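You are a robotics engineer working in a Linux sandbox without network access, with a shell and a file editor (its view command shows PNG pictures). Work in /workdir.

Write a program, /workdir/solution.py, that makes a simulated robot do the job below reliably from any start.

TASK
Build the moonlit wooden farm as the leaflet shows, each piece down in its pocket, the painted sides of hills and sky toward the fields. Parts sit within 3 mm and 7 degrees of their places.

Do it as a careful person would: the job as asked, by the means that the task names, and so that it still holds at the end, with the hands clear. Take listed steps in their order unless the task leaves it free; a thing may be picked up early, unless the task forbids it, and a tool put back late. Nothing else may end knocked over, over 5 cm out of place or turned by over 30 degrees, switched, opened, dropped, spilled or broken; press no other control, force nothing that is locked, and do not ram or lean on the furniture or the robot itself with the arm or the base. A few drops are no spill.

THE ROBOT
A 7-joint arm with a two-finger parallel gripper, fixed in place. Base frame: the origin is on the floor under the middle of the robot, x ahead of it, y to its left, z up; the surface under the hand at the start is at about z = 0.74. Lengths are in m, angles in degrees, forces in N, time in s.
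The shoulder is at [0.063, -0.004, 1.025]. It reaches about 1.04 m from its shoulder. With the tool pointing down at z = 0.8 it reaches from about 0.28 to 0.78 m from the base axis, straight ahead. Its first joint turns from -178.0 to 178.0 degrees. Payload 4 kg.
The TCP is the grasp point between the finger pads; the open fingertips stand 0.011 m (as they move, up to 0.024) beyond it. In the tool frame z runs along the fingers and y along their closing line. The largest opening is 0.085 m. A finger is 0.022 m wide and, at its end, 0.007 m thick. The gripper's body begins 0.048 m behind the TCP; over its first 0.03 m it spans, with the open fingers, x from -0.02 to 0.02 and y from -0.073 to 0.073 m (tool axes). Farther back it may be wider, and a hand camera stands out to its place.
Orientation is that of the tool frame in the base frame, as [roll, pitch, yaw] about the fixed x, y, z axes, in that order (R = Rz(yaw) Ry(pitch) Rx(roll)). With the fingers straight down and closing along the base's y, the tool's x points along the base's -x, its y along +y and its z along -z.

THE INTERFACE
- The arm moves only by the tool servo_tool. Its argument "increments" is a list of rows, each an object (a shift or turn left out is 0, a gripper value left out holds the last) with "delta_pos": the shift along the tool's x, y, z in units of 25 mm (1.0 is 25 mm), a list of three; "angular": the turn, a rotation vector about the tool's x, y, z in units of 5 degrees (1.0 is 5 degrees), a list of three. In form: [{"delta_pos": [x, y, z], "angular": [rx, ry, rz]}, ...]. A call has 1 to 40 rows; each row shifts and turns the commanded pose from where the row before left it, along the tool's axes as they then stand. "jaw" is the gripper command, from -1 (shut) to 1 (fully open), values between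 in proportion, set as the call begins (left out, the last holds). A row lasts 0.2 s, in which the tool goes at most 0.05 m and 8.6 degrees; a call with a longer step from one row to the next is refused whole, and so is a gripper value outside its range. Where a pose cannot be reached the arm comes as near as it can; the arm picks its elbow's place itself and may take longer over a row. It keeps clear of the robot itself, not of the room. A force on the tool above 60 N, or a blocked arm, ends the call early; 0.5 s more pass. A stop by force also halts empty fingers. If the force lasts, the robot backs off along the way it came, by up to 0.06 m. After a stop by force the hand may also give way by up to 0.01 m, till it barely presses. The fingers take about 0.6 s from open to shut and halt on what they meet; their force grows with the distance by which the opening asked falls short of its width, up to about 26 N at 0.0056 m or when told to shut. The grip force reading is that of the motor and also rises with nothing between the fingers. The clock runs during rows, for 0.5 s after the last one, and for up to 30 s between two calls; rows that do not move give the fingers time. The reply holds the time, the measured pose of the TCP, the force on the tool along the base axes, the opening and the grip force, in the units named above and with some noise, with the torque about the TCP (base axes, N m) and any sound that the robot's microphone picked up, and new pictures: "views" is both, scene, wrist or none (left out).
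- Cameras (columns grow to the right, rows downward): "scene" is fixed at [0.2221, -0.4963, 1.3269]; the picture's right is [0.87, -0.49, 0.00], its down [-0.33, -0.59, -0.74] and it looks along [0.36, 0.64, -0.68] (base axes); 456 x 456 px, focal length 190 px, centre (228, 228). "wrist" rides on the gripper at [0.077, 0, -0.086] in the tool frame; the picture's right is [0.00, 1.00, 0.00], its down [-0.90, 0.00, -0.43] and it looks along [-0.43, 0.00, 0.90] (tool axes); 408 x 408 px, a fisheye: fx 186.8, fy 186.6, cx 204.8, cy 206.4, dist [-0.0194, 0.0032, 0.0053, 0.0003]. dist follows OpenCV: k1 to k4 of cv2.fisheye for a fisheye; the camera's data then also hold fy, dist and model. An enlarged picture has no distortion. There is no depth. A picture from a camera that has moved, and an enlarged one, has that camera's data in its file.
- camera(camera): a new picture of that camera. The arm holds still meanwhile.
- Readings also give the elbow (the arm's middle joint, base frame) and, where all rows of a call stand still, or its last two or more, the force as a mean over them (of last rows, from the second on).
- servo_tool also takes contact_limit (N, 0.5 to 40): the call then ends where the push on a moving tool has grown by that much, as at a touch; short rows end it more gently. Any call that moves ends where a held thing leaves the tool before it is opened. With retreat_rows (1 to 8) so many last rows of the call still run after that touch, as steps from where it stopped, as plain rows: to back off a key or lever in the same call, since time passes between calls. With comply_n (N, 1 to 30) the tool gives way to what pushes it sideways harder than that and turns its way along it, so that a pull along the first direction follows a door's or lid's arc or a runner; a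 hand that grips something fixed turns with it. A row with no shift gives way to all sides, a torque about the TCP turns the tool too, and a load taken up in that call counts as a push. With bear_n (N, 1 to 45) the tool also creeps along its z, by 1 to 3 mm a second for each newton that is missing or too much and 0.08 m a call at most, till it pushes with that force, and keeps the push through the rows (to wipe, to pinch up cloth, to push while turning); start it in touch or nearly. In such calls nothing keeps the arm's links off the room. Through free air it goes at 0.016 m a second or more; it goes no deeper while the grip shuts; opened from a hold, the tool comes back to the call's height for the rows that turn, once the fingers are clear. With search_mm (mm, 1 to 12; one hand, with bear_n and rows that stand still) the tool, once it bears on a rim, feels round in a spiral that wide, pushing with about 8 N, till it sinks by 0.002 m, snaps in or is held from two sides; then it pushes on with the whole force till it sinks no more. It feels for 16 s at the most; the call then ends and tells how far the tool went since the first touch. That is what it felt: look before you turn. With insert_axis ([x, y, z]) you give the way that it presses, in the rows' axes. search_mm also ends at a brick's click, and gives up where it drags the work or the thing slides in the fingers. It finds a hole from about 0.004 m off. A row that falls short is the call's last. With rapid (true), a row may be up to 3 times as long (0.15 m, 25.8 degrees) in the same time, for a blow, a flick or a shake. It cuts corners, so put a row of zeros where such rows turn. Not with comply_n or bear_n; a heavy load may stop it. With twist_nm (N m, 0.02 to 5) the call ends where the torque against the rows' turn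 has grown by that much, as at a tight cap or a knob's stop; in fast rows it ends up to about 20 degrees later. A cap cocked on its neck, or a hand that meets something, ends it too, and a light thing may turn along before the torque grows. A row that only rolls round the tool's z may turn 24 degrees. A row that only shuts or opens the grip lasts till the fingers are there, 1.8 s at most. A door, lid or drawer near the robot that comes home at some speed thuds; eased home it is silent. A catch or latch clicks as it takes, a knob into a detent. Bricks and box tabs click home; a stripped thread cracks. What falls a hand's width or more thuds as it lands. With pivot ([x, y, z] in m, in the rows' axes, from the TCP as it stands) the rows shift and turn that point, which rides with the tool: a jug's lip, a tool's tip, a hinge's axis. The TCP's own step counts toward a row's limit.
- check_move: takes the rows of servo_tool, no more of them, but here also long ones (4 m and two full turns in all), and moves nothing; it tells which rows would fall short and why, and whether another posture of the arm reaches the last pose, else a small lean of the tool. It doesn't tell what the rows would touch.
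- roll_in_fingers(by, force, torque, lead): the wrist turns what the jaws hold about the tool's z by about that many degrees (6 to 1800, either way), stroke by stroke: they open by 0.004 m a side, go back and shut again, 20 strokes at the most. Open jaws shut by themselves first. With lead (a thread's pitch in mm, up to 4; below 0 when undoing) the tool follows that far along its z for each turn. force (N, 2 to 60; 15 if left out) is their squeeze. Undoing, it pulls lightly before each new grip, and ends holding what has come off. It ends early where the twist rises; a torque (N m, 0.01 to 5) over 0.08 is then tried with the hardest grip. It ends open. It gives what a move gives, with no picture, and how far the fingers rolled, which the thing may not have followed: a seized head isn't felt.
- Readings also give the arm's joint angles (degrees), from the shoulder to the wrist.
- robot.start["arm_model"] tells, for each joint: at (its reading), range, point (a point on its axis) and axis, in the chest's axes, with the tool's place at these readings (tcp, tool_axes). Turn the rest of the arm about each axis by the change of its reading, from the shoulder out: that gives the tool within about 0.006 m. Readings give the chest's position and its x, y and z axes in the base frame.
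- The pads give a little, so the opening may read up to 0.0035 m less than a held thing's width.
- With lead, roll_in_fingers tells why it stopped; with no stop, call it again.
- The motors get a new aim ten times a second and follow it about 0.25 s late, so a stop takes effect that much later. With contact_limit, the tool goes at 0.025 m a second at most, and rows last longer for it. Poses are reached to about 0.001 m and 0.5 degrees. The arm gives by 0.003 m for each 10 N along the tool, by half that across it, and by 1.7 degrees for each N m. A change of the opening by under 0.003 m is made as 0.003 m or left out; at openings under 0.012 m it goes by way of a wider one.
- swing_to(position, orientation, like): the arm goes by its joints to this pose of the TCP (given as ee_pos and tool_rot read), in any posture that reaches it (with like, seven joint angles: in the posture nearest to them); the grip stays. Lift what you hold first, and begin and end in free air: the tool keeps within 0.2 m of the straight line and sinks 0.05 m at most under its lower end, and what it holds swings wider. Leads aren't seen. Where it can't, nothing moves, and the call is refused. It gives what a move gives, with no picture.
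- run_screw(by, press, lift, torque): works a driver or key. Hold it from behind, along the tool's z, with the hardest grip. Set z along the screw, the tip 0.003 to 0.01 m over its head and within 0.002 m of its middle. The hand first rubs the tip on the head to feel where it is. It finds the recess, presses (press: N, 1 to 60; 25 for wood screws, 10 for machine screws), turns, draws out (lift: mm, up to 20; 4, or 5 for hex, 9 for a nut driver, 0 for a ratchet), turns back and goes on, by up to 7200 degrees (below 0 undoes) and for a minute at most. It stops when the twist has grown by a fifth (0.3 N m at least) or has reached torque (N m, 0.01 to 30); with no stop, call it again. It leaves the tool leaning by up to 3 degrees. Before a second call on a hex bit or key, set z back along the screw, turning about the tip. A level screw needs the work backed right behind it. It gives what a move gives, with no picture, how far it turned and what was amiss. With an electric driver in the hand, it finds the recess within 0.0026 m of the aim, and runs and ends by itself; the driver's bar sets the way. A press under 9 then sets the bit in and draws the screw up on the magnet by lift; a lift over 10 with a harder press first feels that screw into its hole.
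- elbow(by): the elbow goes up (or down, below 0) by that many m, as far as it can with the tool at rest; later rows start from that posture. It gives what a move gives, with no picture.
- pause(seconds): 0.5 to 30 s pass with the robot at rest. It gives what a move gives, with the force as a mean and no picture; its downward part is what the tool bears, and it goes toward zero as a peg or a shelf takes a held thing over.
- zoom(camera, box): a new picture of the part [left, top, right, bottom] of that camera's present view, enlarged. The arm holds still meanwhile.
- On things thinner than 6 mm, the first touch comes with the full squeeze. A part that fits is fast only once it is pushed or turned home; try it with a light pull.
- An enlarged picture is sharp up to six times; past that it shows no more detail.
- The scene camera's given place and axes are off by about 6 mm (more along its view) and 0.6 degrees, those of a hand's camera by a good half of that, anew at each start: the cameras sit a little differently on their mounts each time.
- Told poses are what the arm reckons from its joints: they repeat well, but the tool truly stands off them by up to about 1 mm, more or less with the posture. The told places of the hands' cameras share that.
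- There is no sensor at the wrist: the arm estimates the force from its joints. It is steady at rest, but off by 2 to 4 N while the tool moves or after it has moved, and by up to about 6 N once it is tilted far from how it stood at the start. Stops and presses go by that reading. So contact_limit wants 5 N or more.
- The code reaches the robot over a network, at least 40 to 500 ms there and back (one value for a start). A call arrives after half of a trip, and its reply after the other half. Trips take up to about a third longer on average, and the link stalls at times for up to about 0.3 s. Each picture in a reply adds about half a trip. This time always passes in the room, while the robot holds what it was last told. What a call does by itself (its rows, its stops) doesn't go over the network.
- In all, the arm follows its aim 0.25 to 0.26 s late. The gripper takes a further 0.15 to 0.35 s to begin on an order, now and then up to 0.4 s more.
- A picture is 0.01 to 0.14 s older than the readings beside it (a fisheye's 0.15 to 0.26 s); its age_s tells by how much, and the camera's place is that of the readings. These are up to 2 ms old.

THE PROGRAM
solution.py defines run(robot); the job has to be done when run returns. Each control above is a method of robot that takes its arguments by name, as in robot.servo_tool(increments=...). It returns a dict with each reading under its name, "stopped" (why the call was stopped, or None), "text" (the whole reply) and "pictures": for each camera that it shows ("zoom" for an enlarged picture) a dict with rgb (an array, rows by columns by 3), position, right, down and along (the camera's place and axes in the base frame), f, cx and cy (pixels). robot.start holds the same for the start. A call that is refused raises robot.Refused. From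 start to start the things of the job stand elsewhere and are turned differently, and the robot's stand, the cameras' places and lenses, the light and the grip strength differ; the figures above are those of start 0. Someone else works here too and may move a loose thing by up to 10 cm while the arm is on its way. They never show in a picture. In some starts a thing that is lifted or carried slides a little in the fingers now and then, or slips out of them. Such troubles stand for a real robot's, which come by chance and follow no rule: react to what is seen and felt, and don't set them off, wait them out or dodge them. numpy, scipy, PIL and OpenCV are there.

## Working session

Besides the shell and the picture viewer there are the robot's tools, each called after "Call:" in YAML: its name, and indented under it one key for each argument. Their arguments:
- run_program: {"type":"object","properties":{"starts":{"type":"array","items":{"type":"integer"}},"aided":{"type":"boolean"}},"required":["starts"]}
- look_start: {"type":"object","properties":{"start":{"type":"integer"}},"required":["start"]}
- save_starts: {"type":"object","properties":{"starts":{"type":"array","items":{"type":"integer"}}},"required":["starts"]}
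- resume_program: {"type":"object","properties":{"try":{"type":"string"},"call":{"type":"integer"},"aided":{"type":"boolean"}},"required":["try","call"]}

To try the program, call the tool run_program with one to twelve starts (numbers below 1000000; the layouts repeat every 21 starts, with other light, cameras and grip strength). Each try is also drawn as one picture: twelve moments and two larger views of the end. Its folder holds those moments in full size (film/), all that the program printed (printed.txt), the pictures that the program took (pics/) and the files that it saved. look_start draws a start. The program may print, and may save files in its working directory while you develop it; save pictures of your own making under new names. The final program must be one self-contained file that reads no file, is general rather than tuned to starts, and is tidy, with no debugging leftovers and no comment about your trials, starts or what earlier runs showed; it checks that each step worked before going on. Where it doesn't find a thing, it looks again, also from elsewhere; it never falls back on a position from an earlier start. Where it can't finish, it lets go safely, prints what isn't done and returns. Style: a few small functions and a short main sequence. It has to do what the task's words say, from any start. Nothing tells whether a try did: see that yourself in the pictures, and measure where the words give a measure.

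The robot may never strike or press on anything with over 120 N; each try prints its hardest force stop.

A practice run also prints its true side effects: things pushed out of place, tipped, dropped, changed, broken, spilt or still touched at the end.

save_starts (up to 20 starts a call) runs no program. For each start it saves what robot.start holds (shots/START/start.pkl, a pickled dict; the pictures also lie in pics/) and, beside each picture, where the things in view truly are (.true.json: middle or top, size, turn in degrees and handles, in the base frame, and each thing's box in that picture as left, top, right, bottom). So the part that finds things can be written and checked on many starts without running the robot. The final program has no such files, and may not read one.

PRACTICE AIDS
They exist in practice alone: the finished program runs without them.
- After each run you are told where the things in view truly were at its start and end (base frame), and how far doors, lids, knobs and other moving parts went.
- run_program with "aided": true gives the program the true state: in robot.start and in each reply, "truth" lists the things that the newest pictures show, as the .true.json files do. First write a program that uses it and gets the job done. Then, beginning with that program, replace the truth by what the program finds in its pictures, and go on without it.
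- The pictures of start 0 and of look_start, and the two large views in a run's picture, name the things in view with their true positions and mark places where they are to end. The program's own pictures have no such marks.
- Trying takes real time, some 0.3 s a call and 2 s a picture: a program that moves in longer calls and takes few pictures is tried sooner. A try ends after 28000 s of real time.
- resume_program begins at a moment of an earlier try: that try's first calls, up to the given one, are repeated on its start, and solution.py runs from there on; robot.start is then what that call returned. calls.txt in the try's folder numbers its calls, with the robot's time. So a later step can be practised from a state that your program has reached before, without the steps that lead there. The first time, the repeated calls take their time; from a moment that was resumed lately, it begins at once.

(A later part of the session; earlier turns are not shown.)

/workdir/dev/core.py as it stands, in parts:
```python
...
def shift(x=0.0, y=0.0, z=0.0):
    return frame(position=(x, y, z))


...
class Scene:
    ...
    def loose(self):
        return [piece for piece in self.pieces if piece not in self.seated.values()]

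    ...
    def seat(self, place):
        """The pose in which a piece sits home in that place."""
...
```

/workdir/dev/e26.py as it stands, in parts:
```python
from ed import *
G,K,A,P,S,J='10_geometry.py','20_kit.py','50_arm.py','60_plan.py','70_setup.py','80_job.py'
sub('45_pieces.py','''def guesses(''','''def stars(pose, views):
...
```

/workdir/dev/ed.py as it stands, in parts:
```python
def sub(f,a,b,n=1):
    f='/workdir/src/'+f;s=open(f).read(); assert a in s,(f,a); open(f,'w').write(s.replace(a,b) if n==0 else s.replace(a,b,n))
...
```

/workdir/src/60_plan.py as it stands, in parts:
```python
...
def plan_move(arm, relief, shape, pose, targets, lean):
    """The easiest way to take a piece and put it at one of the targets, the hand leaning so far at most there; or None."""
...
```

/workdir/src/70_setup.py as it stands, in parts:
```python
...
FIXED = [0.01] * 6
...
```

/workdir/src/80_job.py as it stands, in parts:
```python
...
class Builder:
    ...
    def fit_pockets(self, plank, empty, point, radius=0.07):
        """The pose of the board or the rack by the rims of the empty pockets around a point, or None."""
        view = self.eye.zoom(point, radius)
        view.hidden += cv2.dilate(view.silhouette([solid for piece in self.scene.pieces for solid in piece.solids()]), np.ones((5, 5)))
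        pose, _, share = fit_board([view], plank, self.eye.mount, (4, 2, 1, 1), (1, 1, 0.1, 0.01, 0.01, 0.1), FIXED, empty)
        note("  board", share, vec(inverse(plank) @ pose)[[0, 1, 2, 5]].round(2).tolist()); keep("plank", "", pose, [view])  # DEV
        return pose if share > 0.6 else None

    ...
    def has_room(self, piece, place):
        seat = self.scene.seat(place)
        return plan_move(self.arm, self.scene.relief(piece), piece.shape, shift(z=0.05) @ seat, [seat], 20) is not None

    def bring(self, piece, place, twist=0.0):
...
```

```bash
cd /workdir; cat src/45_pieces.py src/47_scene.py
```

```text
# ---------------------------------------------------------------- pieces in pictures

def outline(shape, pose, view):
    """For each painted solid: its paint, its points on the piece's silhouette, their pixels and normals."""
    polygons = []
    for _, corners in shape.solids:
        pixels = view.project(apply(pose, corners))
        order = cv2.convexHull(pixels.astype(np.float32), returnPoints=False).ravel()
        sides = np.roll(pixels[order], -1, 0) - pixels[order]
        normals = unit(sides[:, ::-1] * (1, -1))
        polygons.append((corners[np.r_[order, order[0]]], np.linalg.norm(sides, axis=1), normals,
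                         (normals * pixels[order]).sum(1)))
    spacing = max(2, max(2 * MM, shape.radius / 25) / view.pixel_size(apply(pose, shape.middle)))
    for (paint, _), (corners, lengths, normals, _) in zip(shape.solids, polygons):
        ends = np.r_[0, np.cumsum(lengths)]
        along = np.linspace(0, ends[-1], min(300, int(ends[-1] / spacing) + 3))[1:-1]
        points = np.transpose([np.interp(along, ends, column) for column in corners.T])
        pixels, outward = view.project(apply(pose, points)), normals[np.searchsorted(ends, along) - 1]
        free = np.all([((pixels + outward) @ sides.T > limits).any(1) for _, _, sides, limits in polygons], 0)
        free &= view.shows(pixels) & view.shows(pixels + 3 * outward)
        if paint != "wood" and free.any():
            yield paint, points[free], pixels[free], outward[free]


def find_edges(shape, pose, view, ground, reach):
    """The silhouette's points in sight, their normals, and how many pixels out the edge truly is (or NaN)."""
    span = max(3, reach * MM / view.pixel_size(apply(pose, shape.middle)))
    steps = np.arange(-span - 3, span + 3, 0.25)
    found = [(np.zeros((0, 3)), np.zeros((0, 2)), np.zeros(0))]
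    for paint, points, pixels, normals in outline(shape, pose, view):
        lines = pixels[:, None] + steps[:, None] * normals[:, None]
        match, colour = cv2.blur(sample(view.paints[paint], lines), (7, 1)), sample(view.rgb, lines)
        drop = (match[:, :-24] - match[:, 24:]).clip(0)
        strength = drop * np.linalg.norm(colour[:, 15:-9] - colour[:, 9:-15], axis=-1)
        rows, top = np.arange(len(lines)), (strength / (1 + (steps[12:-12] / span) ** 2)).argmax(1)
        peak = (strength - 0.6 * strength[rows, top, None]).clip(1e-9) * (np.abs(steps[12:-12] - steps[top + 12, None]) < 2)
        offsets = np.where((drop[rows, top] > 0.2) & (strength[rows, top] > 2), peak @ steps[12:-12] / peak.sum(1), np.nan)
        inside, spots = pixels - 2 * normals, apply(pose, points)
        covered = (sample(view.painted, inside) > 0.7) & (match.max(1) < 0.5)
        in_sight = ~covered & (spots[:, 2] > ground.at(spots) - 3 * MM)
        found.append((points[in_sight], normals[in_sight], offsets[in_sight]))
    return [np.concatenate(column) for column in zip(*found)]


def fit_piece(shape, pose, views, ground, play, reaches=(6, 4, 3, 2, 1.5), pivot=None):
    """Adjusts a piece's pose to its silhouettes, within a play (mm, degrees) along and about the pivot's axes."""
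    pivot, step = shift(*apply(pose, shape.middle)) if pivot is None else pivot, np.zeros(7)

    def moved(step):
        return pivot @ nudge(step) @ inverse(pivot) @ pose

    for reach in reaches:
        equations = [np.zeros((0, 9))]
        for view in views:
            points, normals, offsets = find_edges(shape, moved(step), view, ground, reach)
            size = view.pixel_size(pivot[:3, 3]) / MM
            pixels = view.project(np.array([apply(moved(step + 0.1 * change), points) for change in np.eye(7)]))
            slopes = np.c_[((pixels[:6] - pixels[6]) * normals).sum(-1).T * size / 0.1, np.ones(len(points))]
            noise = np.full(len(points), np.hypot(0.15, 0.4 * size))
            equations.append(np.c_[slopes, offsets * size + slopes[:, :6] @ step[:6], noise][~np.isnan(offsets)])
        slopes, wanted, noise = np.split(np.vstack(equations), (7, 8), axis=1)
        for _ in range(4):
            misfit = (slopes @ step[:, None] - wanted) / np.maximum(0.25 * reach, 2 * noise)
            weighted = slopes / (1 + misfit ** 2) / (4 * noise ** 2)
            step = np.linalg.solve(weighted.T @ slopes + np.diag(1 / np.r_[play, 0.3] ** 2), weighted.T @ wanted).ravel()
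    return moved(step)


def likeness(shape, pose, views, ground):
    """How well the views show the piece in this pose, by its outline and its paints (0 to 1)."""
    edges, paints = [np.zeros(3)], [np.zeros(10)]
    for view in views:
        offsets = find_edges(shape, pose, view, ground, 2)[2]
        edges.append(np.nan_to_num(np.exp(-(offsets / np.hypot(1.2, MM / view.pixel_size(pose[:3, 3]))) ** 2)))
        match = np.full(view.hidden.shape, np.nan, np.float32)
        solids = [(paint, ground.cut(apply(pose, corners))) for paint, corners in shape.solids]
        for paint, corners in sorted(solids, key=lambda solid: -np.linalg.norm(solid[1].mean(0) - view.pose[:3, 3])):
            np.copyto(match, view.paints[paint], where=view.silhouette([corners]) > view.hidden)
        paints.append(match[(match > 0.4) | (match >= 0) & (view.painted < 0.7)] > 0.4)
    return np.concatenate(edges).mean() * np.concatenate(paints).mean()


def fit_cases(shape, pose, views, ground, cases, pivot=None):
    """The score and the pose that each case leads to: a play, the reaches, and how unlikely the case is."""
    poses = [fit_piece(shape, pose, views, ground, play, reaches, pivot) for play, reaches, _ in cases]
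    return [(likeness(shape, pose, views, ground) - doubt, pose) for pose, (_, _, doubt) in zip(poses, cases)]


def likeliest(finds):
    return max(finds, key=lambda find: find[0])


def showing(views, shape, pose):
    return [view for view in views if view.shows(view.project(apply(pose, shape.points))).mean() > 0.25]


def stars(pose, views):
    """The area (mm2) of the bright specks that the views show on the front of a sky in this pose."""
    face = apply(pose, np.stack(np.meshgrid(-4.5, range(-105, 105), range(50, 122)), -1)[:, 0] * MM)
    area = 0
    for view in views:
        if apply(inverse(pose), view.pose[:3, 3])[0] < -0.02:
            pixels = view.project(face)
            specks = cv2.morphologyEx(sample(view.rgb, pixels)[..., 0], cv2.MORPH_TOPHAT, np.ones((15, 15))) > 30
            area += np.sum(specks & (cv2.blur(sample(view.paints["navy"], pixels), (21, 21)) > 0.7))
    return area


def guesses(shape, view, taken, ground, attitudes):
    """For each patch of the piece's paint outside the taken area: a rough score and the pose that covers it best."""
    match = np.where((view.hidden > 0) | (taken > 0), 0.4, view.paints[shape.paint]).astype(np.float32)
    patches = cv2.morphologyEx((match > 0.55).astype(np.uint8), cv2.MORPH_OPEN, np.ones((4, 4)))
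    solids = [corners for paint, corners in shape.solids if paint == shape.paint]
    middle = np.vstack(solids).mean(0)
    for (left, top, width, height, area), centre in zip(*(part[1:] for part in cv2.connectedComponentsWithStats(patches)[2:])):
        size = view.pixel_size(view.on_level(centre, TABLE_Z))
        if not 0.25 * np.prod(np.sort(shape.size)[:2]) < area * size ** 2 < 40 * shape.radius ** 2:
            continue
        floor, border = ground.at(view.on_level(centre, TABLE_Z + BOARD_TOP)), int(2 * shape.radius / size)
        gains = cv2.copyMakeBorder(match - 0.5, *[border] * 4, cv2.BORDER_CONSTANT, value=-0.1)
        gains, tried = gains[top:top + height + 2 * border, left:left + width + 2 * border], []
        for attitude in attitudes:
            level = floor - apply(attitude, shape.points - middle)[:, 2].min()
            pose = shift(*view.on_level(centre, level)) @ attitude @ shift(*-middle)
            polygons = [view.project(apply(pose, corners)) for corners in solids]
            corner, extent = np.vstack(polygons).min(0), np.ptp(np.vstack(polygons), axis=0).astype(int) + 1
            mask = filled(np.minimum(extent[::-1], gains.shape), [pixels - corner for pixels in polygons])
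            _, gain, _, at = cv2.minMaxLoc(cv2.matchTemplate(gains, mask, cv2.TM_CCORR))
            spot = view.on_level(centre - corner + at + (left - border, top - border), level)
            tried.append((gain / max(area, mask.sum()), shift(*spot) @ attitude @ shift(*-middle)))
        yield likeliest(tried)


def fit_resting(shape, pose, views, ground, lean):
    """The likeness and pose of a piece that rests on something, leaning by up to about so many degrees."""
    views = showing(views, shape, pose)
    pose = fit_piece(shape, pose, views, ground, (20, 20, 5, lean, lean, 15), (8, 8, 5, 3))
    corners = apply(pose, shape.points)
    levels = np.sort(ground.at(corners))
    gaps = corners[:, 2].min() - levels[np.diff(levels, prepend=0) > 3 * MM]
    if pose[2, 2] > 0.99 and ground.at(pose[:3, 3]) > TABLE_Z + 2 * MAT_TOP:
        gaps = np.r_[gaps, gaps[-1] + (shape.sink if levels[-1] > TABLE_Z + RACK_TOP + 3 * MM else RACK_DEPTH)]
    poses = [fit_piece(shape, shift(z=-gap) @ pose, views, ground, (20, 20, 0.4, lean, lean, 15), (5, 3, 1.5))
             for gap in [*gaps[gaps < 14 * MM]] + [0] * int(gaps[-1] > 5 * MM or lean > 1 and np.abs(gaps).min() > 3 * MM)]
    return likeliest((likeness(shape, pose, views, ground), pose) for pose in poses)


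def find_piece(shape, views, taken, ground, enough=1.0):
    """The likeness and the pose of the best match for a piece; standing counts as likelier than fallen or leaning."""
    best = (0.0, None)
    for fallen, rest in enumerate(shape.rests):
        attitudes = [turn(Z, yaw) @ rest for yaw in range(0, 360 if fallen else 360 // (shape.folds or 360), 15)]
        rough = [guess for view, mask in zip(views, taken) for guess in guesses(shape, view, mask, ground, attitudes)]
        for _, pose in sorted(rough, key=lambda guess: -guess[0])[:4]:
            flips = (0, 180) if fallen or shape.folds == 1 else [0]
            for flip, lean in itertools.product(flips, (0.01, 10)):
                score, fitted = fit_resting(shape, about(apply(pose, shape.middle), turn(Z, flip)) @ pose, views, ground, lean)
                best = likeliest([best, (score - 0.04 * bool(fallen) - 0.005 * lean, fitted)])
            if best[0] > enough:
                return best
    return best


# ---------------------------------------------------------------- what stands where

def kind(place):
    return "tree" if place.endswith("tree") else place


class Piece:
    def __init__(self, name):
        self.name, self.shape, self.pose = name, SHAPES[name], None

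    def solids(self):
        return [] if self.pose is None else [apply(self.pose, corners) for _, corners in self.shape.solids]

    @property
    def middle(self):
        return apply(self.pose, self.shape.middle)

    @property
    def top(self):
        return apply(self.pose, self.shape.points)[:, 2].max()

    @property
    def tilt(self):
        return angle(Z, self.pose[:3, 2])

    def resolve(self, upward):
        """Picks one of the poses that look alike: a round piece's y axis level, a plain block's top end that way."""
        if self.shape.folds == 0 and self.pose[2, 2] < 0.999:
            self.pose = self.pose @ turn(Z, np.degrees(np.arctan2(-self.pose[2, 1], -self.pose[2, 0])))
        if self.name == "chimney" and self.pose[:3, 2] @ (2 * Z + unit(upward)) < 0:
            self.pose = self.pose @ about(self.shape.middle, turn(X, 180))


class Scene:
    """The board, its surroundings and the pieces, as far as they have been seen.

    The rack's frame has the sky's slot where the board's frame has it; that slot is the place called "rack".
    """

    def __init__(self, board, views):
        self.board, self.mat, self.leaflet = board, find_mat(views, board), find_leaflet(views, board)
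        self.pieces = [Piece(name) for name in sorted([*SHAPES, "tree", "tree"], key=lambda name: -SHAPES[name].radius)]
        self.sky, self.rack, self.seated = self.pieces[0], None, {}
        front = apply(inverse(board), self.mat)[:, 0].min() / MM - 40
        self.table = apply(board, box((front, front + 650), (-600, 600), (-29, 20)))
        self.move_board(board)
        self.search(views, self.sky)
        if self.sky.pose is None:
            raise Failed("the sky is not in sight")
        self.rack = frame(board[:3, :3], (*self.sky.middle[:2], TABLE_Z + RACK_TOP)) @ shift(-POCKETS["sky"][0] * MM)
        self.sky.pose = None
        self.move_board(board)

    def move_board(self, board):
        """Notes where the board is now, with all that sits in it."""
        for piece in self.seated.values():
            piece.pose = board @ inverse(self.board) @ piece.pose
        self.board = board
        self.ground = Relief([self.mat, apply(board, BOARD)] + ([] if self.rack is None else [apply(self.rack, RACK)]))

    def empty_pockets(self):
        return [place for place in POCKETS if place not in self.seated]

    def loose(self):
        return [piece for piece in self.pieces if piece not in self.seated.values()]

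    def on_board(self, piece):
        return piece.pose is not None and (np.abs(apply(inverse(self.board), piece.middle)) < BOARD.max(0))[:2].all()

    def seat(self, place):
        """The pose in which a piece sits home in that place."""
        if place in STACKED:
            return self.seated[STACKED[place][0]].pose @ shift(z=STACKED[place][1] * MM)
        if place == "rack":
            return self.rack @ shift(POCKETS["sky"][0] * MM, 0, -RACK_DEPTH)
        x, y, *size = POCKETS[place]
        return self.board @ shift(x * MM, y * MM, -SHAPES[kind(place)].sink) @ turn(Z, sum(size[2:]))

    def relief(self, *without):
        solids = [solid for piece in self.pieces if piece not in without for solid in piece.solids()]
        return Relief([self.leaflet] + solids, self.ground)

    def search(self, views, piece, enough=0.7, before=None, least=0.35):
        """Looks for a piece in the views; one that lies is taken to have fallen outward, unless it was seen before."""
        known = [self.leaflet] + [solid for other in self.pieces if other is not piece for solid in other.solids()]
        taken = [cv2.dilate(view.silhouette(known), np.ones((5, 5))) + 1 - view.silhouette([self.table]) for view in views]
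        finds = [find_piece(piece.shape, views, taken, self.ground, enough)]
        if before is not None:
            score, pose = fit_resting(piece.shape, before, views, self.ground, 10)
            finds.append((score - 0.1, pose))
        score, pose = likeliest(finds)
        piece.pose = pose if score > least else None
        if score > least:
            piece.resolve(piece.middle - self.board[:3, 3] if before is None else before[:3, 2])
            if piece is self.sky:
                self.face_sky(views)
        piece.score = score; keep('find', piece.name, pose, views)  # DEV
        if score < 0.55: note('  find', piece.name, score, None if pose is None else (vec(inverse(self.board) @ pose)[:3], round(angle(Z, pose[:3, 2]))))  # DEV

    def face_sky(self, views):
        """Takes the side with the stars for the sky's front or, where none show, the side toward the fields."""
        sides = (self.sky.pose, self.sky.pose @ turn(Z, 180))
        note("  stars", *[stars(pose, views) for pose in sides])  # DEV
        self.sky.pose = max(sides, key=lambda pose: stars(pose, views) + 25 * pose[:3, 0] @ self.board[:3, 0])

    def search_lost(self, views):
        for piece in self.pieces:
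            if piece.pose is None:
                self.search(views, piece)

    def search_moved(self, views):
        """Looks for the loose pieces that no longer show where they were."""
        for piece in self.loose():
            before = piece.pose
            if before is not None and likeness(piece.shape, before, showing(views, piece.shape, before), self.ground) < 0.25:
                self.search(views, piece, least=0.5)
                piece.pose = before if piece.pose is None else piece.pose
                note("  gone", piece.name, apart(before, piece.pose)[0] * 1000)  # DEV
```

```bash
cd /workdir; cat src/50_arm.py src/60_plan.py src/70_setup.py; cat dev/t34.py dev/t35.py dev/ed.py dev/util.py
```

```text
# ---------------------------------------------------------------- the arm

DOWN, WRIST = turn(X, 180), -0.31 * Z


def fingertips(gap):
    """How far the fingertips stand beyond the TCP at this opening."""
    return np.sqrt(0.057 ** 2 - (gap / 2 - 0.005) ** 2) - 0.0325


def finger_links(gap):
    """The fingers in the tool's frame, as solids between two rectangles each."""
    tip, half = fingertips(gap) / MM, gap / 2 / MM
    levels = [(11, half, half + 7, tip), (11.5, half, half + 7, tip - 5), (12, half, half + 13.5, tip - 6),
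              (12, half, half + 14, tip - 38), (20, half, half + 31, tip - 47), (20, 0, 63.5 + 0.2 * half, -60 - 0.58 * half),
              (20, 0, 50 + 0.5 * half, -100)]
    cuts = [box((-x, x), (inner, outer), [z]) for x, inner, outer, z in levels]
    return [np.vstack(pair) * (1, side, 1) for pair in zip(cuts, cuts[1:]) for side in (1, -1)]


@functools.lru_cache(None)
def hand_points(gap):
    """Points all over the fingers, the cameras and the wrist."""
    cameras = [box((-57, 102), (-19, 19), (-122, -82)), box((35, 82), (-47, 47), (-168, -135))]
    points = [ring(39 if behind < 170 else 48, -behind) * MM for behind in (*range(100, 200, 10), *range(200, 360, 25))]
    for corners in finger_links(gap) + cameras:
        grid = corners.reshape(2, 2, 2, 3)
        for _ in range(3):
            count = 2 + int(np.abs(grid[1] - grid[0]).max() / (5 * MM if corners[:, 2].max() > -0.03 else 10 * MM))
            grid = np.linspace(grid[0], grid[1], count, axis=2)
        points.append(grid[np.pad(np.zeros(np.array(grid.shape[:3]) - 2, bool), 1, constant_values=True)])
    return np.vstack(points)


class Arm:
    """Moves the tool between poses and knows which poses it can reach."""

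    def __init__(self, robot):
        self.robot, self.state = robot, robot.start
        self.aim, self.board = self.pose, None
        model = robot.start["arm_model"]
        chest = frame(np.transpose(robot.start["chest axes"]), robot.start["chest position"])
        self.rest, self.limits = np.radians(model["at"]), np.radians(model["range"]) + (0.07, -0.07)
        self.hinges, self.axes = apply(chest, model["point"]), unit(np.array(model["axis"]) @ chest[:3, :3].T)
        self.tool = chest @ frame(np.transpose(model["tool_axes"]), model["tcp"])

    @property
    def pose(self):
        return frame(Rotation.from_euler("xyz", self.state["tool_rot"], degrees=True).as_matrix(), self.state["ee_pos"])

    @property
    def gap(self):
        return self.state["finger_gap"]

    def forward(self, joints):
        """The tool's pose and the Jacobian at these joint angles."""
        chain, hinges, axes = np.eye(4), [], []
        for hinge, axis, change in zip(self.hinges, self.axes, joints - self.rest):
            hinges.append(apply(chain, hinge))
            axes.append(chain[:3, :3] @ axis)
            rotation = cv2.Rodrigues(axis * change)[0]
            chain = chain @ frame(rotation, hinge - rotation @ hinge)
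        pose = chain @ self.tool
        return pose, np.vstack([np.cross(axes, pose[:3, 3] - hinges).T, 0.3 * np.transpose(axes)])

    def twist(self, pose):
        """How far the hand is turned from having its camera on the side away from the robot."""
        heading = np.degrees(np.arctan2(pose[1, 0] + pose[0, 1], pose[0, 0] - pose[1, 1]))
        return (heading - self.bearing(pose[:3, 3]) + 180) % 360 - 180

    def coordinates(self, pose):
        """A pose as position, lean from the vertical, and twist."""
        return np.r_[pose[:3, 3], unit(np.cross(-Z, pose[:3, 2])) * angle(-Z, pose[:3, 2]), self.twist(pose)]

    def pose_at(self, where):
        return shift(*where[:3]) @ turn(where[3:6], 1) @ turn(Z, self.bearing(where[:3]) + where[6]) @ DOWN

    def bearing(self, point):
        return np.degrees(np.arctan2(*(point - self.hinges[0])[1::-1]))

    def posture(self, pose):
        """Joint angles (degrees) that reach the pose with the elbow up and the wrist over the table, or None."""
        if self.board is not None and abs(apply(inverse(self.board) @ pose, WRIST)[1]) > 0.57:
            return None
        joints = np.radians([self.bearing(pose[:3, 3]), 35, 0, 80, 0, 65, self.twist(pose)])
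        ease = np.array([1, 1, 0.2, 1, 1, 1, 1])
        for _ in range(25):
            reached, jacobian = self.forward(joints)
            error = np.r_[pose[:3, 3] - reached[:3, 3], 0.3 * cv2.Rodrigues(pose[:3, :3] @ reached[:3, :3].T)[0].ravel()]
            if np.linalg.norm(error) < MM:
                inside = (joints > self.limits[:, 0]).all() and (joints < self.limits[:, 1]).all()
                return np.degrees(joints) if inside and joints[3] > np.radians(14) else None
            jacobian = jacobian * ease
            step = jacobian.T @ np.linalg.solve(jacobian @ jacobian.T + 1e-4 * np.eye(6), error) * ease
            joints = joints + step * min(1, 0.5 / np.abs(step).max())
        return None

    def reaches(self, *poses):
        return all(self.posture(pose) is not None for pose in poses)

    def way(self, start, end, pace, ease=3):
        """The poses, a row apart, on a way that eases in and out and is straight but for rounding the robot's base."""
        a, b = self.coordinates(start), self.coordinates(end)
        base = self.hinges[0, :2]
        nearest = min(np.linalg.norm(a[:2] - base), np.linalg.norm(b[:2] - base), 0.27)
        for count in itertools.count(max(1, int(apart(start, end)[0] / pace), int(apart(start, end)[1] / 8))):
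            speeds = np.minimum(np.minimum(np.arange(count), np.arange(count)[::-1]) + 1, ease)
            stops = a + (b - a) * (np.cumsum(speeds) / speeds.sum())[:, None]
            stops[:, :2] = base + unit(stops[:, :2] - base) * np.linalg.norm(stops[:, :2] - base, axis=1)[:, None].clip(nearest)
            poses = [self.pose_at(stop) for stop in stops]
            if (np.array([apart(p, q) for p, q in zip([start] + poses, poses)]) <= (pace, 8.2)).all():
                return poses

    def move(self, *targets, pace=45 * MM, rest=0, gap=None, **options):
        """Goes through the targets and rests for some rows. Returns why it was stopped, or None."""
        if gap is not None:
            options["jaw"] = float(np.clip(gap / 0.0425 - 1, -1, 1))
        poses = [self.aim]
        for target in targets:
            poses += self.way(poses[-1], target, pace)
        steps = [inverse(p) @ q for p, q in zip(poses, poses[1:])] + [np.eye(4)] * rest
        rows = [{"delta_pos": (step[:3, 3] / 0.025).tolist(),
                 "angular": (Rotation.from_matrix(step[:3, :3]).as_rotvec(degrees=True) / 5).tolist()} for step in steps]
        for first in range(0, len(rows), 40):
            self.state = self.robot.servo_tool(increments=rows[first:first + 40], **options)
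            if self.state["stopped"] and "as was asked" not in self.state["stopped"] or "reach" in self.state["text"]: note("  STOP", self.state["stopped"], self.state["wrist_force"], [l for l in self.state["text"].split("\n") if l.split(":")[0] not in self.state])  # DEV
            if self.state["stopped"]:
                break
        distance, degrees = apart(self.pose, poses[-1])
        if (distance > 3 * MM or degrees > 1.5) and not options.get("contact_limit"): note("  SHORT", distance * 1000, degrees, self.state["joint angles"])  # DEV
        arrived = max(distance / MM, 2 * degrees) < (1.8 if rest else 4) and not self.state["stopped"]
        self.aim = poses[-1] if arrived else self.pose
        return self.state["stopped"]

    def travel(self, *targets, **options):
        """Moves through what should be free air."""
        if self.move(*targets, **options):
            raise Failed(self.state["stopped"])

    def settle(self, target, point):
        """Goes to the target and, as the arm moves in coarse steps, lines a point of the tool up by slight tilts."""
        self.travel(target, pace=6 * MM)
        for attempt in range(8):
            lever = self.pose[:3, :3] @ point
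            miss = (apply(target, point) - apply(self.pose, point)) * (1, 1, 0)
            if np.linalg.norm(miss) < (0.25 + 0.03 * attempt) * MM:
                break
            if np.linalg.norm(miss) > 0.75 * MM or attempt % 3 == 2 or apart(self.aim, target)[1] > 1.5:
                self.travel(shift(*miss) @ self.aim)
            else:
                self.travel(about(self.aim[:3, 3], turn(np.cross(lever, miss), np.degrees(1 / (lever @ lever)))) @ self.aim)
        self.attempts = attempt  # DEV

    def press(self, way, force):
        """Shifts the tool slowly along the way until it meets this force, and eases off again."""
        target = shift(*way) @ self.aim
        stopped = self.move(target, pace=max(1.5 * MM, np.linalg.norm(way) / 14), contact_limit=force)
        short = (target[:3, 3] - self.pose[:3, 3]) @ unit(way)
        reached = shift(*-short * unit(way)) @ target
        self.aim = reached if stopped else target
        if not stopped and short > MM:
            self.move(reached)

    def needs_swing(self, twist):
        return abs(twist - self.twist(self.aim)) > 45 or abs(self.state["joint angles"][2]) > 22

    def twist_to(self, twist):
        """Makes a large twist on the spot by the joints, which also brings the elbow back up."""
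        target = self.pose_at(np.r_[self.coordinates(self.aim)[:6], twist])
        joints = self.posture(target) if self.needs_swing(twist) else None
        if joints is None:
            return
        try:
            self.state = self.robot.swing_to(
                position=target[:3, 3].tolist(), like=joints.tolist(),
                orientation=Rotation.from_matrix(target[:3, :3]).as_euler("xyz", degrees=True).tolist())
        except self.robot.Refused:
            return
        self.aim = self.pose if self.state["stopped"] else target

    def grip(self, gap):
        self.move(rest=1, gap=gap)


class Eye:
    """The hand camera."""

    def __init__(self, arm):
        self.arm, self.lens = arm, View(arm.robot.start["pictures"]["wrist"])
        self.place = inverse(arm.pose) @ self.lens.told
        self.mount, self.gain = np.eye(4), 1.0

    def view(self, picture):
        view = View(picture, self.mount, self.gain)
        view.hidden = view.silhouette([apply(self.arm.pose, link) for link in finger_links(self.arm.gap)])
        return view

    def wide(self):
        return self.view(self.arm.robot.camera(camera="wrist")["pictures"]["wrist"])

    def zoom(self, point, radius):
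        """An enlarged picture of what lies within radius of the point."""
        camera = self.arm.pose @ self.place @ self.mount
        middle = self.lens.project(point, camera)
        half = np.clip(0.9 * self.lens.focal[0] * np.arctan(radius / np.linalg.norm(point - camera[:3, 3])), 30, 110)
        middle = middle.clip(half, len(self.lens.rgb) - half)
        box = np.r_[middle - half, middle + half].round().astype(int).tolist()
        return self.view(self.arm.robot.zoom(camera="wrist", box=box)["pictures"]["zoom"])

    def vantage(self, point, offset, twist=0.0):
        """The tool pose that puts the camera at point + offset, with the point well clear of the fingers."""
        lean = unit(np.cross(Z, offset)) * angle(Z, offset)
        return self.arm.pose_at(np.r_[point + offset, lean, twist]) @ turn(Y, 15) @ shift(*-self.place[:3, 3])


# ---------------------------------------------------------------- choosing a grasp

Plan = namedtuple("Plan", "cost grasp width target")
PICK_ROOM, RELEASE_ROOM = 8 * MM, 5 * MM


def grasps(shape, pose, lean):
    """The ways to hold a piece with the hand leaning so far at most, as lists of variants of one direction.

    A variant is a cost, the tool's pose in the piece's frame, and the width.
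    """
    sides = (90, 270) if shape.folds else range(0, 360, 15)
    for (yaw, width, y, z), side, pitch in itertools.product(shape.holds, sides, (-5, 5, *range(-180, 180, 10))):
        tool = shift(0, y * MM, z * MM) @ turn(Z, yaw + side) @ DOWN @ turn(Y, pitch)
        if angle(-Z, (pose @ tool)[:3, 2]) < lean and abs((pose @ tool)[2, 1]) < (0.6 if shape.folds else 0.2):
            awkward = 0 if shape.small else 2 * yaw + (y / 10) ** 2
            variants = [(awkward + 0.3 * (12 - bite) ** 2 + 5 * abs(aside),
                         tool @ shift(aside * MM, 0, bite * MM - fingertips(width * MM)), width * MM)
                        for bite in (12, 8, 4.5, 2.5, 0) for aside in (0, 6, -6)]
            yield sorted(variants, key=lambda variant: variant[0])


def plan_move(arm, relief, shape, pose, targets, lean):
    """The easiest way to take a piece and put it at one of the targets, the hand leaning so far at most there; or None."""
    cramped, reachable = {}, {}

    def tightness(tool, gap):
        key = (tool.round(3) + 0).tobytes(), gap
        if key not in cramped:
            points = apply(tool, hand_points(gap))
            cramped[key] = next((cost for around, cost in ((1, np.inf), (2, 50), (4, 20), (7, 7))
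                                 if relief.room(points, around) < 1.2 * MM), 0)
        return cramped[key]

    def reaches(tool):
        key = (tool.round(2) + 0).tobytes()
        if key not in reachable:
            reachable[key] = arm.reaches(shift(z=0.07 if shape.small else 0.04) @ tool, tool)
        return reachable[key]

    ways = []
    for variants in grasps(shape, pose, 65):
        pick = pose @ variants[0][1]
        first = arm.twist(pick)
        for target in targets:
            place = target @ variants[0][1]
            if -place[2, 2] > np.cos(np.radians(lean + 1)):
                last = arm.twist(place)
                turning = 0.12 * abs(last - first) + 0.04 * abs(first - arm.state["joint angles"][6]) + (first ** 4 + last ** 4) / 70 ** 4
                leaning = 100 * (1 + pick[2, 2] + abs(pick[2, 1])) + 120 * (1 + place[2, 2]) + 0.7 * angle(-Z, place[:3, 2])
                ways.append((turning + leaning, variants, target))
    best = Plan(np.inf, None, None, None)
    for effort, variants, target in sorted(ways, key=lambda way: way[0]):
        for cost, grasp, width in variants:
            if effort + cost < best.cost and tightness(pose @ grasp, width + PICK_ROOM) < np.inf:
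                cost += effort + tightness(pose @ grasp, width + PICK_ROOM) + tightness(target @ grasp, width + RELEASE_ROOM)
                if cost < best.cost and reaches(pose @ grasp) and reaches(target @ grasp):
                    best = Plan(cost, grasp, width, target)
    return best if best.cost < np.inf else None


# ---------------------------------------------------------------- getting to know the table

SURVEY = [(-0.1, -0.33), (-0.1, -0.11), (-0.1, 0.11), (-0.1, 0.33), (0.15, 0.33), (0.15, 0.11), (0.13, -0.11), (0.13, -0.33)]
FIXED = [0.01] * 6


def fly(arm, target):
    """Goes to a pose through free air, twisting the hand first, and comes to rest."""
    arm.twist_to(arm.twist(target))
    arm.travel(target, rest=3)


def find_board(arm, eye):
    fly(arm, frame(arm.aim[:3, :3], (*arm.aim[:2, 3], TABLE_Z + 0.34)))
    for reach, bearing in itertools.product((0.47, 0.58), (-20, 30, -60, 70)):
        fly(arm, eye.vantage(apply(turn(Z, bearing), (reach, 0, TABLE_Z)), 0.45 * Z))
        view = eye.zoom(match_board(eye.wide())[:3, 3], 0.15)
        board, _, share = fit_board([view], match_board(view), eye.mount, (5, 4, 2), (10, 10, 10, 1, 1, 3), FIXED)
        if share > 0.7:
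            return board
    raise Failed("the board is not in sight")


def calibrate(arm, eye, board):
    """Finds how the camera truly sits, from tilted, shifted and turned views of the board; returns the board's pose."""
    centre, views = board[:3, 3], []
    tilted = [eye.vantage(centre, board[:3, :3] @ offset) for offset in ((0, 0.13, 0.2), (0.12, 0, 0.2), (0, -0.13, 0.2))]
    level = [arm.pose_at(np.r_[apply(board, (0, y, z)), 0, 0, 0, twist])
             for y, z, twist in ((-0.13, 0.2, 0), (0.13, 0.2, 0), (0, 0.2, 0), (0, 0.1, 110), (0, 0.1, -110), (0, 0.1, 0))]
    fly(arm, shift(z=0.12) @ level[2])
    for index, pose in enumerate(tilted + level):
        fly(arm, pose)
        views.append(eye.zoom(centre, 0.1) if index < 6 else eye.zoom(centre + 0.02 * pose[:3, 0], 0.06))
    for some, reaches in ((views[:6], (5, 4, 3)), (views, (4, 3, 2, 1, 1))):
        board, eye.mount, share = fit_board(some, board, eye.mount, reaches, (10, 10, 2, 0.1, 0.1, 2), (4, 4, 4, 0.5, 0.5, 0.5))
    note("CAL", share, vec(eye.mount), vec(board))  # DEV
    if share < 0.7:
        raise Failed("the camera could not be calibrated")
    fly(arm, shift(z=0.12) @ level[2])
    return shift(*board[:3, 3]) @ turn(Z, np.degrees(np.arctan2(board[1, 0], board[0, 0])))


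def survey(arm, eye, board):
    """Views from high above the table around the board."""
    views = []
    for x, y in SURVEY:
        fly(arm, eye.vantage(apply(board, (x, y, -0.02)), 0.42 * Z))
        views.append(eye.zoom(apply(board, (x, y, -0.02)), 0.22))
    return views


def explore(arm, eye):
    """Finds the board, sets the camera's mount and colours, and finds the pieces."""
    board = arm.board = calibrate(arm, eye, find_board(arm, eye))
    views = survey(arm, eye, board)
    colours = np.vstack([view.raw[::4, ::4].reshape(-1, 3) for view in views])
    eye.gain = 190 / np.median(colours[(colours.min(1) > 100) & (colours.max(1) < 1.3 * colours.min(1))], 0)
    for view in views:
        view.balance(eye.gain)
    scene = Scene(board, views)
    scene.search_lost(views)
    return scene


from util import *
def state(s,upto,name,n):
    b=offline('021',s);sc=b.scene;V,d=RUN('021',s)
    for place in STEPS[:STEPS.index(upto)]:
        p=[p for p in sc.loose() if p.name==kind(place)][0];p.pose=sc.seat(place);sc.seated[place]=p
    p=[p for p in sc.loose() if p.name==name][0]
    K=[k for k in d['keep'] if k[1]==name and k[0]=='find' and len(k[3])<5];p.pose=K[n][2];p.resolve(p.pose[:3,2])
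    return b,p
if __name__=='__main__':
  for a in((48,'dome','dome',1),(21,'chimney','chimney',2)):
    b,p=state(*a);sh=p.shape;R=b.scene.relief(p);print(p.name,p.tilt,vec(inverse(b.scene.board)@p.pose),[vec(inverse(b.scene.board)@s)[:2] for s in b.free_spots(p)])
    for vs in grasps(sh,p.pose,65):
        o=[round(R.room(apply(p.pose@g,hand_points(w+PICK_ROOM)),1)*1000) for c,g,w in vs];t=p.pose@vs[0][1]
        if p.name=='dome': print(round(angle(-Z,t[:3,2])),round(b.arm.twist(t)),max(o),b.arm.reaches(t),end=' | ')
    t=time.time();P=b.plan_aside(p);print('\n',P and (P.cost,angle(Z,P.target[:3,2])),time.time()-t)
from t34 import *
b,p=state(21,'chimney','chimney',2);shape=p.shape;relief=b.scene.relief(p);spots=list(b.free_spots(p));B=b.scene.board
print(apply(inverse(B),b.arm.hinges[0]))
def targets(rest):
    rest = rest @ shift(*-shape.middle)
    rest = shift(z=-apply(rest, shape.points)[:, 2].min()) @ rest
    return [spot @ turn(Z, yaw) @ rest for spot in spots for yaw in range(0, 360, 30)]
def move(pose, targets):
    return plan_move(b.arm, relief, shape, pose, [target @ twin for target in targets for twin in shape.twins], 55)
def show(T):
    t=time.time();P=move(T,targets(np.eye(4)));print(vec(inverse(B)@T)[:3],round(np.degrees(np.arctan2(T[1,2],T[0,2]))),P and (round(P.cost),round(angle(-Z,(T@P.grasp)[:3,2])),round(angle(-Z,(P.target@P.grasp)[:3,2])),vec(P.grasp)[:3]),'%.1fs'%(time.time()-t))
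show(p.pose)
for T in targets(shape.rests[1])[:12]: show(T)
for dz in(-1,-.5,.5,1): show(shift(z=dz*MM)@p.pose)
def sub(f,a,b,n=1):
    f='/workdir/src/'+f;s=open(f).read(); assert a in s,(f,a); open(f,'w').write(s.replace(a,b) if n==0 else s.replace(a,b,n))
def between(f,a,b,new):
    f='/workdir/src/'+f;s=open(f).read();i=s.index(a);j=s.index(b,i+1) if b else len(s);open(f,'w').write(s[:i]+new+s[j:])
import sys,pickle,time,json,glob,types;sys.path.insert(0,'/workdir/dev')
from core import *
from mont import mont
np.set_printoptions(suppress=True,precision=2,linewidth=200)
def load(run):
    d=pickle.load(open(f'/workdir/runs/{run}/log.pkl','rb'));V=[]
    for i,l in enumerate(d['log']):
        v=View.__new__(View);v.__dict__.update(l);v.raw=cv2.imdecode(l['png'],1);v.hidden=np.zeros(v.raw.shape[:2],np.float32);v.rgb=(v.raw*l['gain']).astype(np.float32);v.index=i;V.append(v)
    return V,d
def vec(T): return np.r_[T[:3,3]*1000,Rotation.from_matrix(T[:3,:3]).as_rotvec(degrees=True)]
def bgr(v,txt=None):
    im=np.ascontiguousarray(v.rgb.clip(0,255).astype(np.uint8)[:,:,::-1])
    if txt is not None: cv2.putText(im,str(txt),(5,20),0,.7,(0,255,255),2)
    return im
def truth(s):
    T={}
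    for c in('scene','wrist'):
        for x in json.load(open(f'/workdir/shots/{s%21}/pics/000_{c}.true.json'))['things']: T[x['name'],tuple(x['centre'])]=x
    return list(T.values())
def true_board(s):
    sky=[x for x in truth(s) if 'sky' in x['name']][0]
    return shift(*sky['centre'][:2],.769)@turn(Z,sky['yaw']+90)@shift(-.118,-.28)
def fake_arm(s=0): return Arm(types.SimpleNamespace(start=pickle.load(open(f'/workdir/shots/{s}/start.pkl','rb'))))
NAMES={'night sky panel':'sky','olive hill panel':'olive hill','wide green hill':'wide hill','narrow green hill':'narrow hill','wooden moon':'moon','wooden tree':'tree','green field tile':'green tile','red field tile':'red tile','olive field tile':'olive tile','wooden barn':'barn','barn roof':'barn roof','wooden farmhouse':'farmhouse','farmhouse roof':'farmhouse roof','wooden chimney':'chimney','wooden silo':'silo','silo dome':'dome','wooden pumpkin':'pumpkin'}
def load13(s):
    V,d=load(f'013_start{s}');B,M=pickle.load(open('/workdir/dev/cal13.pkl','rb'))[s]
    px=np.vstack([v.raw[::4,::4].reshape(-1,3) for v in V[10:18]]).astype(float);g=190/np.median(px[(px.min(1)>110)&(px.max(1)<1.3*px.min(1))],0)
    for v in V: v.pose=v.told@M;v.gain=g;v.balance(g)
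    return V,B,M
S13=(0,1,2,4,7,8,10,13,14,15)

def load78():
    M=nudge([-2.3,-.8,-3.5,0,.05,-.12]);o={}
    for n in '78':
        for i,l in enumerate(pickle.load(open(f'/workdir/runs/00{n}_start0/log.pkl','rb'))):
            if l['tag'] not in('hand','multi'): v=o[f'{n}.{i}']=View(l['pic'],M,190/np.array([191.9,192.6,194.0]));v.tag=l['tag']
    return o
PC=dict(green=(120,160,0),leaf=(0,255,0),olive=(0,220,220),orange=(0,140,255),brown=(30,60,130),red=(0,0,255),navy=(255,0,0),grey=(200,0,200),white=(255,255,255),wood=(70,70,70))
def labels(v):
    im=np.zeros(v.rgb.shape,np.uint8)
    for n,c in PC.items(): im[v.paints[n]>.5]=c
    return im
def draw(im,v,shape,pose,col=(255,255,0),k=1):
    for _,_,px,_ in outline(shape,pose,v):
        for u in px: cv2.circle(im,tuple(((u+.5)*k-.5).round().astype(int)),0 if k<2 else 1,col,-1)
    return im
def cmp_truth(s,name,pose):
    c=apply(pose,SHAPES[name].middle);T=[x for x in truth(s) if NAMES[x['name']]==name]
    if not T: return ''
    x=min(T,key=lambda x:np.linalg.norm(c-x['centre']));return 'err %s tilt %d'%(((c-x['centre'])*1000).round(1),x['tilt'])
def loadf(run):
    V,d=load(run)
    class L(list):
        def __getitem__(s,i):
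            if isinstance(i,slice): return [s[k] for k in range(*i.indices(len(s)))]
            v=list.__getitem__(s,i)
            if not hasattr(v,'paints'): v.balance(v.gain);v.hidden=v.silhouette([apply(v.tool,l) for l in finger_links(v.gap)])
            return v
    return L(V),d
def sheet(ims,cols,out,size=None):
    if size: ims=[cv2.resize(i,(size,size),interpolation=cv2.INTER_AREA) for i in ims]
    ims=ims+[ims[0]*0]*(-len(ims)%cols)
    cv2.imwrite(out,np.vstack([np.hstack(ims[k:k+cols]) for k in range(0,len(ims),cols)]))
def loadf(run):
    d=pickle.load(open(f'/workdir/runs/{run}/log.pkl','rb'))
    class L:
        @functools.lru_cache(10)
        def one(s,i):
            l=d['log'][i];v=View.__new__(View);v.__dict__.update(l);v.raw=cv2.imdecode(l['png'],1);v.hidden=np.zeros(v.raw.shape[:2],np.float32);v.index=i
            v.balance(v.gain if np.ndim(v.gain) else d['log'][-1]['gain']);v.hidden=v.silhouette([apply(v.tool,l) for l in finger_links(v.gap)]);return v
        def __getitem__(s,i): return [s.one(k) for k in range(*i.indices(len(s)))] if isinstance(i,slice) else [s.one(k) for k in i] if isinstance(i,(list,tuple)) else s.one(i)
        def __len__(s): return len(d['log'])
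    return L(),d
@functools.lru_cache(1)
def RUN(r,s): return loadf(f'{r}_start{s}')
def offline(r,s):
    """a Builder with the scene that run r found at start s, without a robot"""
    V,d=RUN(r,s);B=[k[2] for k in d['keep'] if k[0]=='board'][0];idx=d['keep'][0][3]
    sc=Scene(B,V[idx]);F=[k for k in itertools.takewhile(lambda k:k[0]!='board',d['keep'])][1:]
    for p,k in zip(sc.pieces,F):
        p.pose=[k[2] for k in F if k[1]==p.name][sum(q.name==p.name and q.pose is not None for q in sc.pieces)];p.resolve(p.middle-B[:3,3])
    b=Builder.__new__(Builder);b.arm=fake_arm(s%21);b.eye=Eye(b.arm);b.scene=sc;b.held=None;b.arm.board=B
    return b
```

```bash
cd /workdir/dev; export OMP_NUM_THREADS=1; cat > e27.py <<'EOF'
from ed import *
sub('80_job.py',"(1, 1, 0.1, 0.01, 0.01, 0.1), FIXED, empty)","(1, 1, 1e-5, 1e-5, 1e-5, 0.1), FIXED, empty)")
sub('70_setup.py',"FIXED = [0.01] * 6","FIXED = [1e-5] * 6")
sub('80_job.py',"""        seat = self.scene.seat(place)
        return plan_move(self.arm, self.scene.relief(piece), piece.shape, shift(z=0.05) @ seat, [seat], 20) is not None
""","""        scene, seat = self.scene, self.scene.seat(place)
        relief = scene.relief(piece, *{scene.sky} & {*scene.loose()})
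        return plan_move(self.arm, relief, piece.shape, shift(z=0.05) @ seat, [seat], 20) is not None
""")
sub('60_plan.py',"for aside in (0, 6, -6)]","for aside in (0, 6, -6, 10, -10)]")
EOF
python3 e27.py; cd ..; python3 dev/build.py hook; cd dev; time python3 t34.py; time python3 t35.py; cat dry.py; cat hook.py; cat build.py
```

```text
dome 75.97026856034776 [-120.43  -41.96   -7.27   -8.69   75.62   11.12] [array([  52.54, -305.35]), array([  61.03, -224.75])]
56 7 -23 False | 46 7 -3 False | 36 7 -2 True | 26 7 -1 True | 16 7 0 True | 6 7 0 True | 4 7 1 True | 14 7 4 True | 24 7 1 True | 34 7 -1 True | 44 7 1 False | 54 7 1 False | 64 7 2 False | 64 -173 -14 False | 54 -173 1 False | 44 -173 1 False | 34 -173 -1 True | 24 -173 1 True | 14 -173 4 True | 4 -173 1 False | 6 -173 0 False | 16 -173 0 False | 26 -173 -1 False | 36 -173 -2 False | 46 -173 -3 False | 56 -173 -4 False | 
 (np.float64(186.3291874985233), np.float64(119.99999999999999)) 2.2319729328155518
chimney 89.99991220840404 [ -34.75 -275.49  -14.23 -127.12    0.35  127.12] [array([ -46.93, -274.3 ]), array([  26.57, -290.8 ])]

 (np.float64(234.8820258315223), np.float64(0.0)) 0.20203542709350586
[-0.42 -0.05  0.13]
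[ -34.75 -275.49  -14.23] 180 (235, 40, 50, array([-25.19,   0.  ,  30.08])) 0.2s
[ -60.93 -274.3   -11.88] 0 (176, 40, 50, array([-21.74,   0.  ,  27.19])) 0.1s
[ -59.05 -281.3   -11.88] 30 (172, 40, 50, array([-21.74,   0.  ,  27.19])) 0.1s
[ -53.93 -286.42  -11.88] 60 (169, 60, 30, array([-18.66,   0.  ,  34.31])) 0.1s
[ -46.93 -288.3   -11.88] 90 (175, 50, 40, array([-20.51,   0.  ,  30.89])) 0.1s
[ -39.93 -286.42  -11.88] 120 None 0.2s
[ -34.8  -281.3   -11.88] 150 None 0.2s
[ -32.93 -274.3   -11.88] 180 (209, 40, 50, array([-21.74,   0.  ,  27.19])) 0.2s
[ -34.8  -267.3   -11.88] -150 (163, 50, 40, array([-20.51,   0.  ,  30.89])) 0.1s
[ -39.93 -262.17  -11.88] -120 (162, 60, 30, array([-18.66,   0.  ,  34.31])) 0.1s
[ -46.93 -260.3   -11.88] -90 (168, 50, 40, array([-20.51,   0.  ,  30.89])) 0.1s
[ -53.93 -262.17  -11.88] -60 (178, 50, 40, array([-21.8 ,   0.  ,  32.42])) 0.1s
[ -59.05 -267.3   -11.88] -30 (181, 40, 50, array([-21.74,   0.  ,  27.19])) 0.1s
[ -34.75 -275.49  -15.23] 180 (235, 40, 50, array([-25.19,   0.  ,  30.08])) 0.1s
[ -34.75 -275.49  -14.73] 180 (235, 40, 50, array([-25.19,   0.  ,  30.08])) 0.1s
[ -34.75 -275.49  -13.73] 180 (219, 40, 50, array([-23.27,   0.  ,  28.48])) 0.1s
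[ -34.75 -275.49  -13.23] 180 (215, 40, 50, array([-22.62,   0.  ,  33.15])) 0.1s
"""Kinematic dry run with ideal perception: reports rows that are out of reach."""
from util import *
import core,traceback
class Robot:
    class Refused(Exception): pass
    def __init__(s,k):
        s.start=pickle.load(open(f'/workdir/shots/{k}/start.pkl','rb'));s.st={a:b for a,b in s.start.items() if a!='pictures'};s.st.update(stopped=None,text='')
        s.arm=Arm(s);s.pose=s.arm.pose;s.rows=0;s.width=0;s.bad=[];s.tag=''
    def reply(s):
        s.st=dict(s.st,ee_pos=s.pose[:3,3].copy(),tool_rot=Rotation.from_matrix(s.pose[:3,:3]).as_euler('xyz',degrees=True))
        s.st['joint angles']=[0,0,0,0,0,0,s.arm.twist(s.pose)];return s.st
    def servo_tool(s,increments,jaw=None,**k):
        worst=0
        for r in increments:
            s.pose=s.pose@shift(*np.array(r['delta_pos'])*.025)@turn(r['angular'],5);s.rows+=1
            worst=max(worst,np.linalg.norm(apply(s.pose,WRIST)-s.arm.hinges[1]))
        if worst>REACH: s.bad.append((s.tag,[f.name for f in traceback.extract_stack()[:-3] if f.name not in('go','<module>','main','fill','advance','bring')][-2:],round((worst-REACH)*1000)))
        if jaw is not None: s.st['finger_gap']=s.width if jaw==-1 else .0425*(jaw+1)
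        return s.reply()
    def swing_to(s,position,orientation,like):
        s.pose=frame(Rotation.from_euler('xyz',orientation,degrees=True).as_matrix(),position);return s.reply()
REACH=.733
def ideal(k):
    robot=Robot(k);b=Builder.__new__(Builder);b.arm=Arm(robot);b.eye=Eye(b.arm);b.held=None
    B=b.arm.board=true_board(k);sc=b.scene=Scene.__new__(Scene);sc.board=B;sc.seated={}
    sc.mat=apply(B,box((-180,148),(-408,408),(-29,-20.3)));sc.leaflet=apply(B@shift(.205,-.14,-.029)@turn(Z,-7),LEAFLET)
    sc.rack=B@shift(.028,.28,-.0063);sc.pieces=[Piece(n) for n in sorted([*SHAPES,'tree','tree'],key=lambda n:-SHAPES[n].radius)];sc.sky=sc.pieces[0];sc.move_board(B)
    for x in truth(k):
        if x['name'] not in NAMES: continue
        p=[p for p in sc.pieces if p.name==NAMES[x['name']] and p.pose is None][0]
        if x['tilt']<30:
            p.pose=shift(*x['centre'])@turn(Z,x['yaw']+90)@shift(*-p.shape.middle)
    for p in sc.pieces:
        if p.pose is None: p.pose=next(b.free_spots(p))
    b.close_ups=lambda p:[types.SimpleNamespace(hidden=0,silhouette=lambda s:0)]
    b.fit_pockets=lambda plank,*a:plank
    sc.search=lambda *a:None
    pick=b.pick
    def pk(p,plan,v): robot.width=plan.width;robot.tag=p.name;pick(p,plan,v)
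    b.pick=pk
    return b,robot
core.fit_piece=lambda shape,pose,*a:pose
core.likeness=lambda *a:.9
core.fit_resting=lambda shape,pose,*a:(.9,pose)
def main(k):
    b,robot=ideal(k);t=time.time();n=Counter();adv=b.advance
    def ad(place):
        n[place]+=1
        try: adv(place)
        except Failed as e: print('   ',e);raise
    b.advance=ad
    for place in STEPS: robot.tag=place;b.fill(place)
    print(k,'rows',robot.rows,'%.0fs'%(time.time()-t),{a:c for a,c in n.items() if c>1},'missing',[p for p in STEPS if p not in b.scene.seated],*robot.bad,flush=True)
if __name__=='__main__':
    for k in sys.argv[1:]: main(int(k))
import pickle as _pickle, time as _time, os as _os, builtins as _b, traceback as _tb
np.set_printoptions(suppress=True, precision=1, linewidth=200)
LOG, KEEP, CTX = [], [], {}
def _logged(method):
    def wrapped(self, *a, **k):
        v = method(self, *a, **k); CTX['arm'] = self.arm
        LOG.append(dict(told=v.told, pose=v.pose, focal=v.focal, centre=v.centre, distortion=v.distortion, gain=self.gain, tool=self.arm.pose, args=a,
                        gap=self.arm.state['finger_gap'], time=self.arm.state['time'], q=self.arm.state['joint angles'], png=cv2.imencode('.jpg', v.raw, [cv2.IMWRITE_JPEG_QUALITY, 95, cv2.IMWRITE_JPEG_SAMPLING_FACTOR, cv2.IMWRITE_JPEG_SAMPLING_FACTOR_444])[1]))
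        v.index = len(LOG) - 1
        return v
    return wrapped
Eye.zoom, Eye.wide = _logged(Eye.zoom), _logged(Eye.wide)
def dump(**extra): _pickle.dump(dict(log=LOG, keep=KEEP, **extra), open('log.pkl', 'wb'))
def vec(T): return np.r_[T[:3,3]*1000,Rotation.from_matrix(T[:3,:3]).as_rotvec(degrees=True)]
def note(*a):
    with open('out.txt', 'a') as f: _b.print('%5.0f v%-3d' % (CTX['arm'].state['time'] if CTX else 0, len(LOG) - 1), *[('%.2f' % x if isinstance(x, (float, np.floating)) else x) for x in a], file=f)
def keep(tag, name, pose, views): KEEP.append((tag, name, pose, [v.index for v in views]))
_run = run
def run(robot):
    try: _run(robot)
    except Exception: note(_tb.format_exc()); print('CRASH', _tb.format_exc()[-400:])
    note('END cpu', _time.process_time()); dump()
import sys,glob,re
src=''.join(open(f).read() for f in sorted(glob.glob('/workdir/src/*.py')))
clean=''.join(l for l in src.splitlines(True) if not l.rstrip().endswith('# DEV'))
open('/workdir/dev/core.py','w').write(clean)
extra=''.join(open(f'/workdir/dev/{f}.py').read() for f in sys.argv[1:] if f!='final')
if len(sys.argv)>1: open('/workdir/solution.py','w').write((src.rstrip()+'\n\n\n'+extra) if extra else clean.rstrip()+'\n')
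real	0m5.146s
user	0m4.715s
sys	0m0.384s

real	0m3.074s
user	0m3.023s
sys	0m0.068s
```

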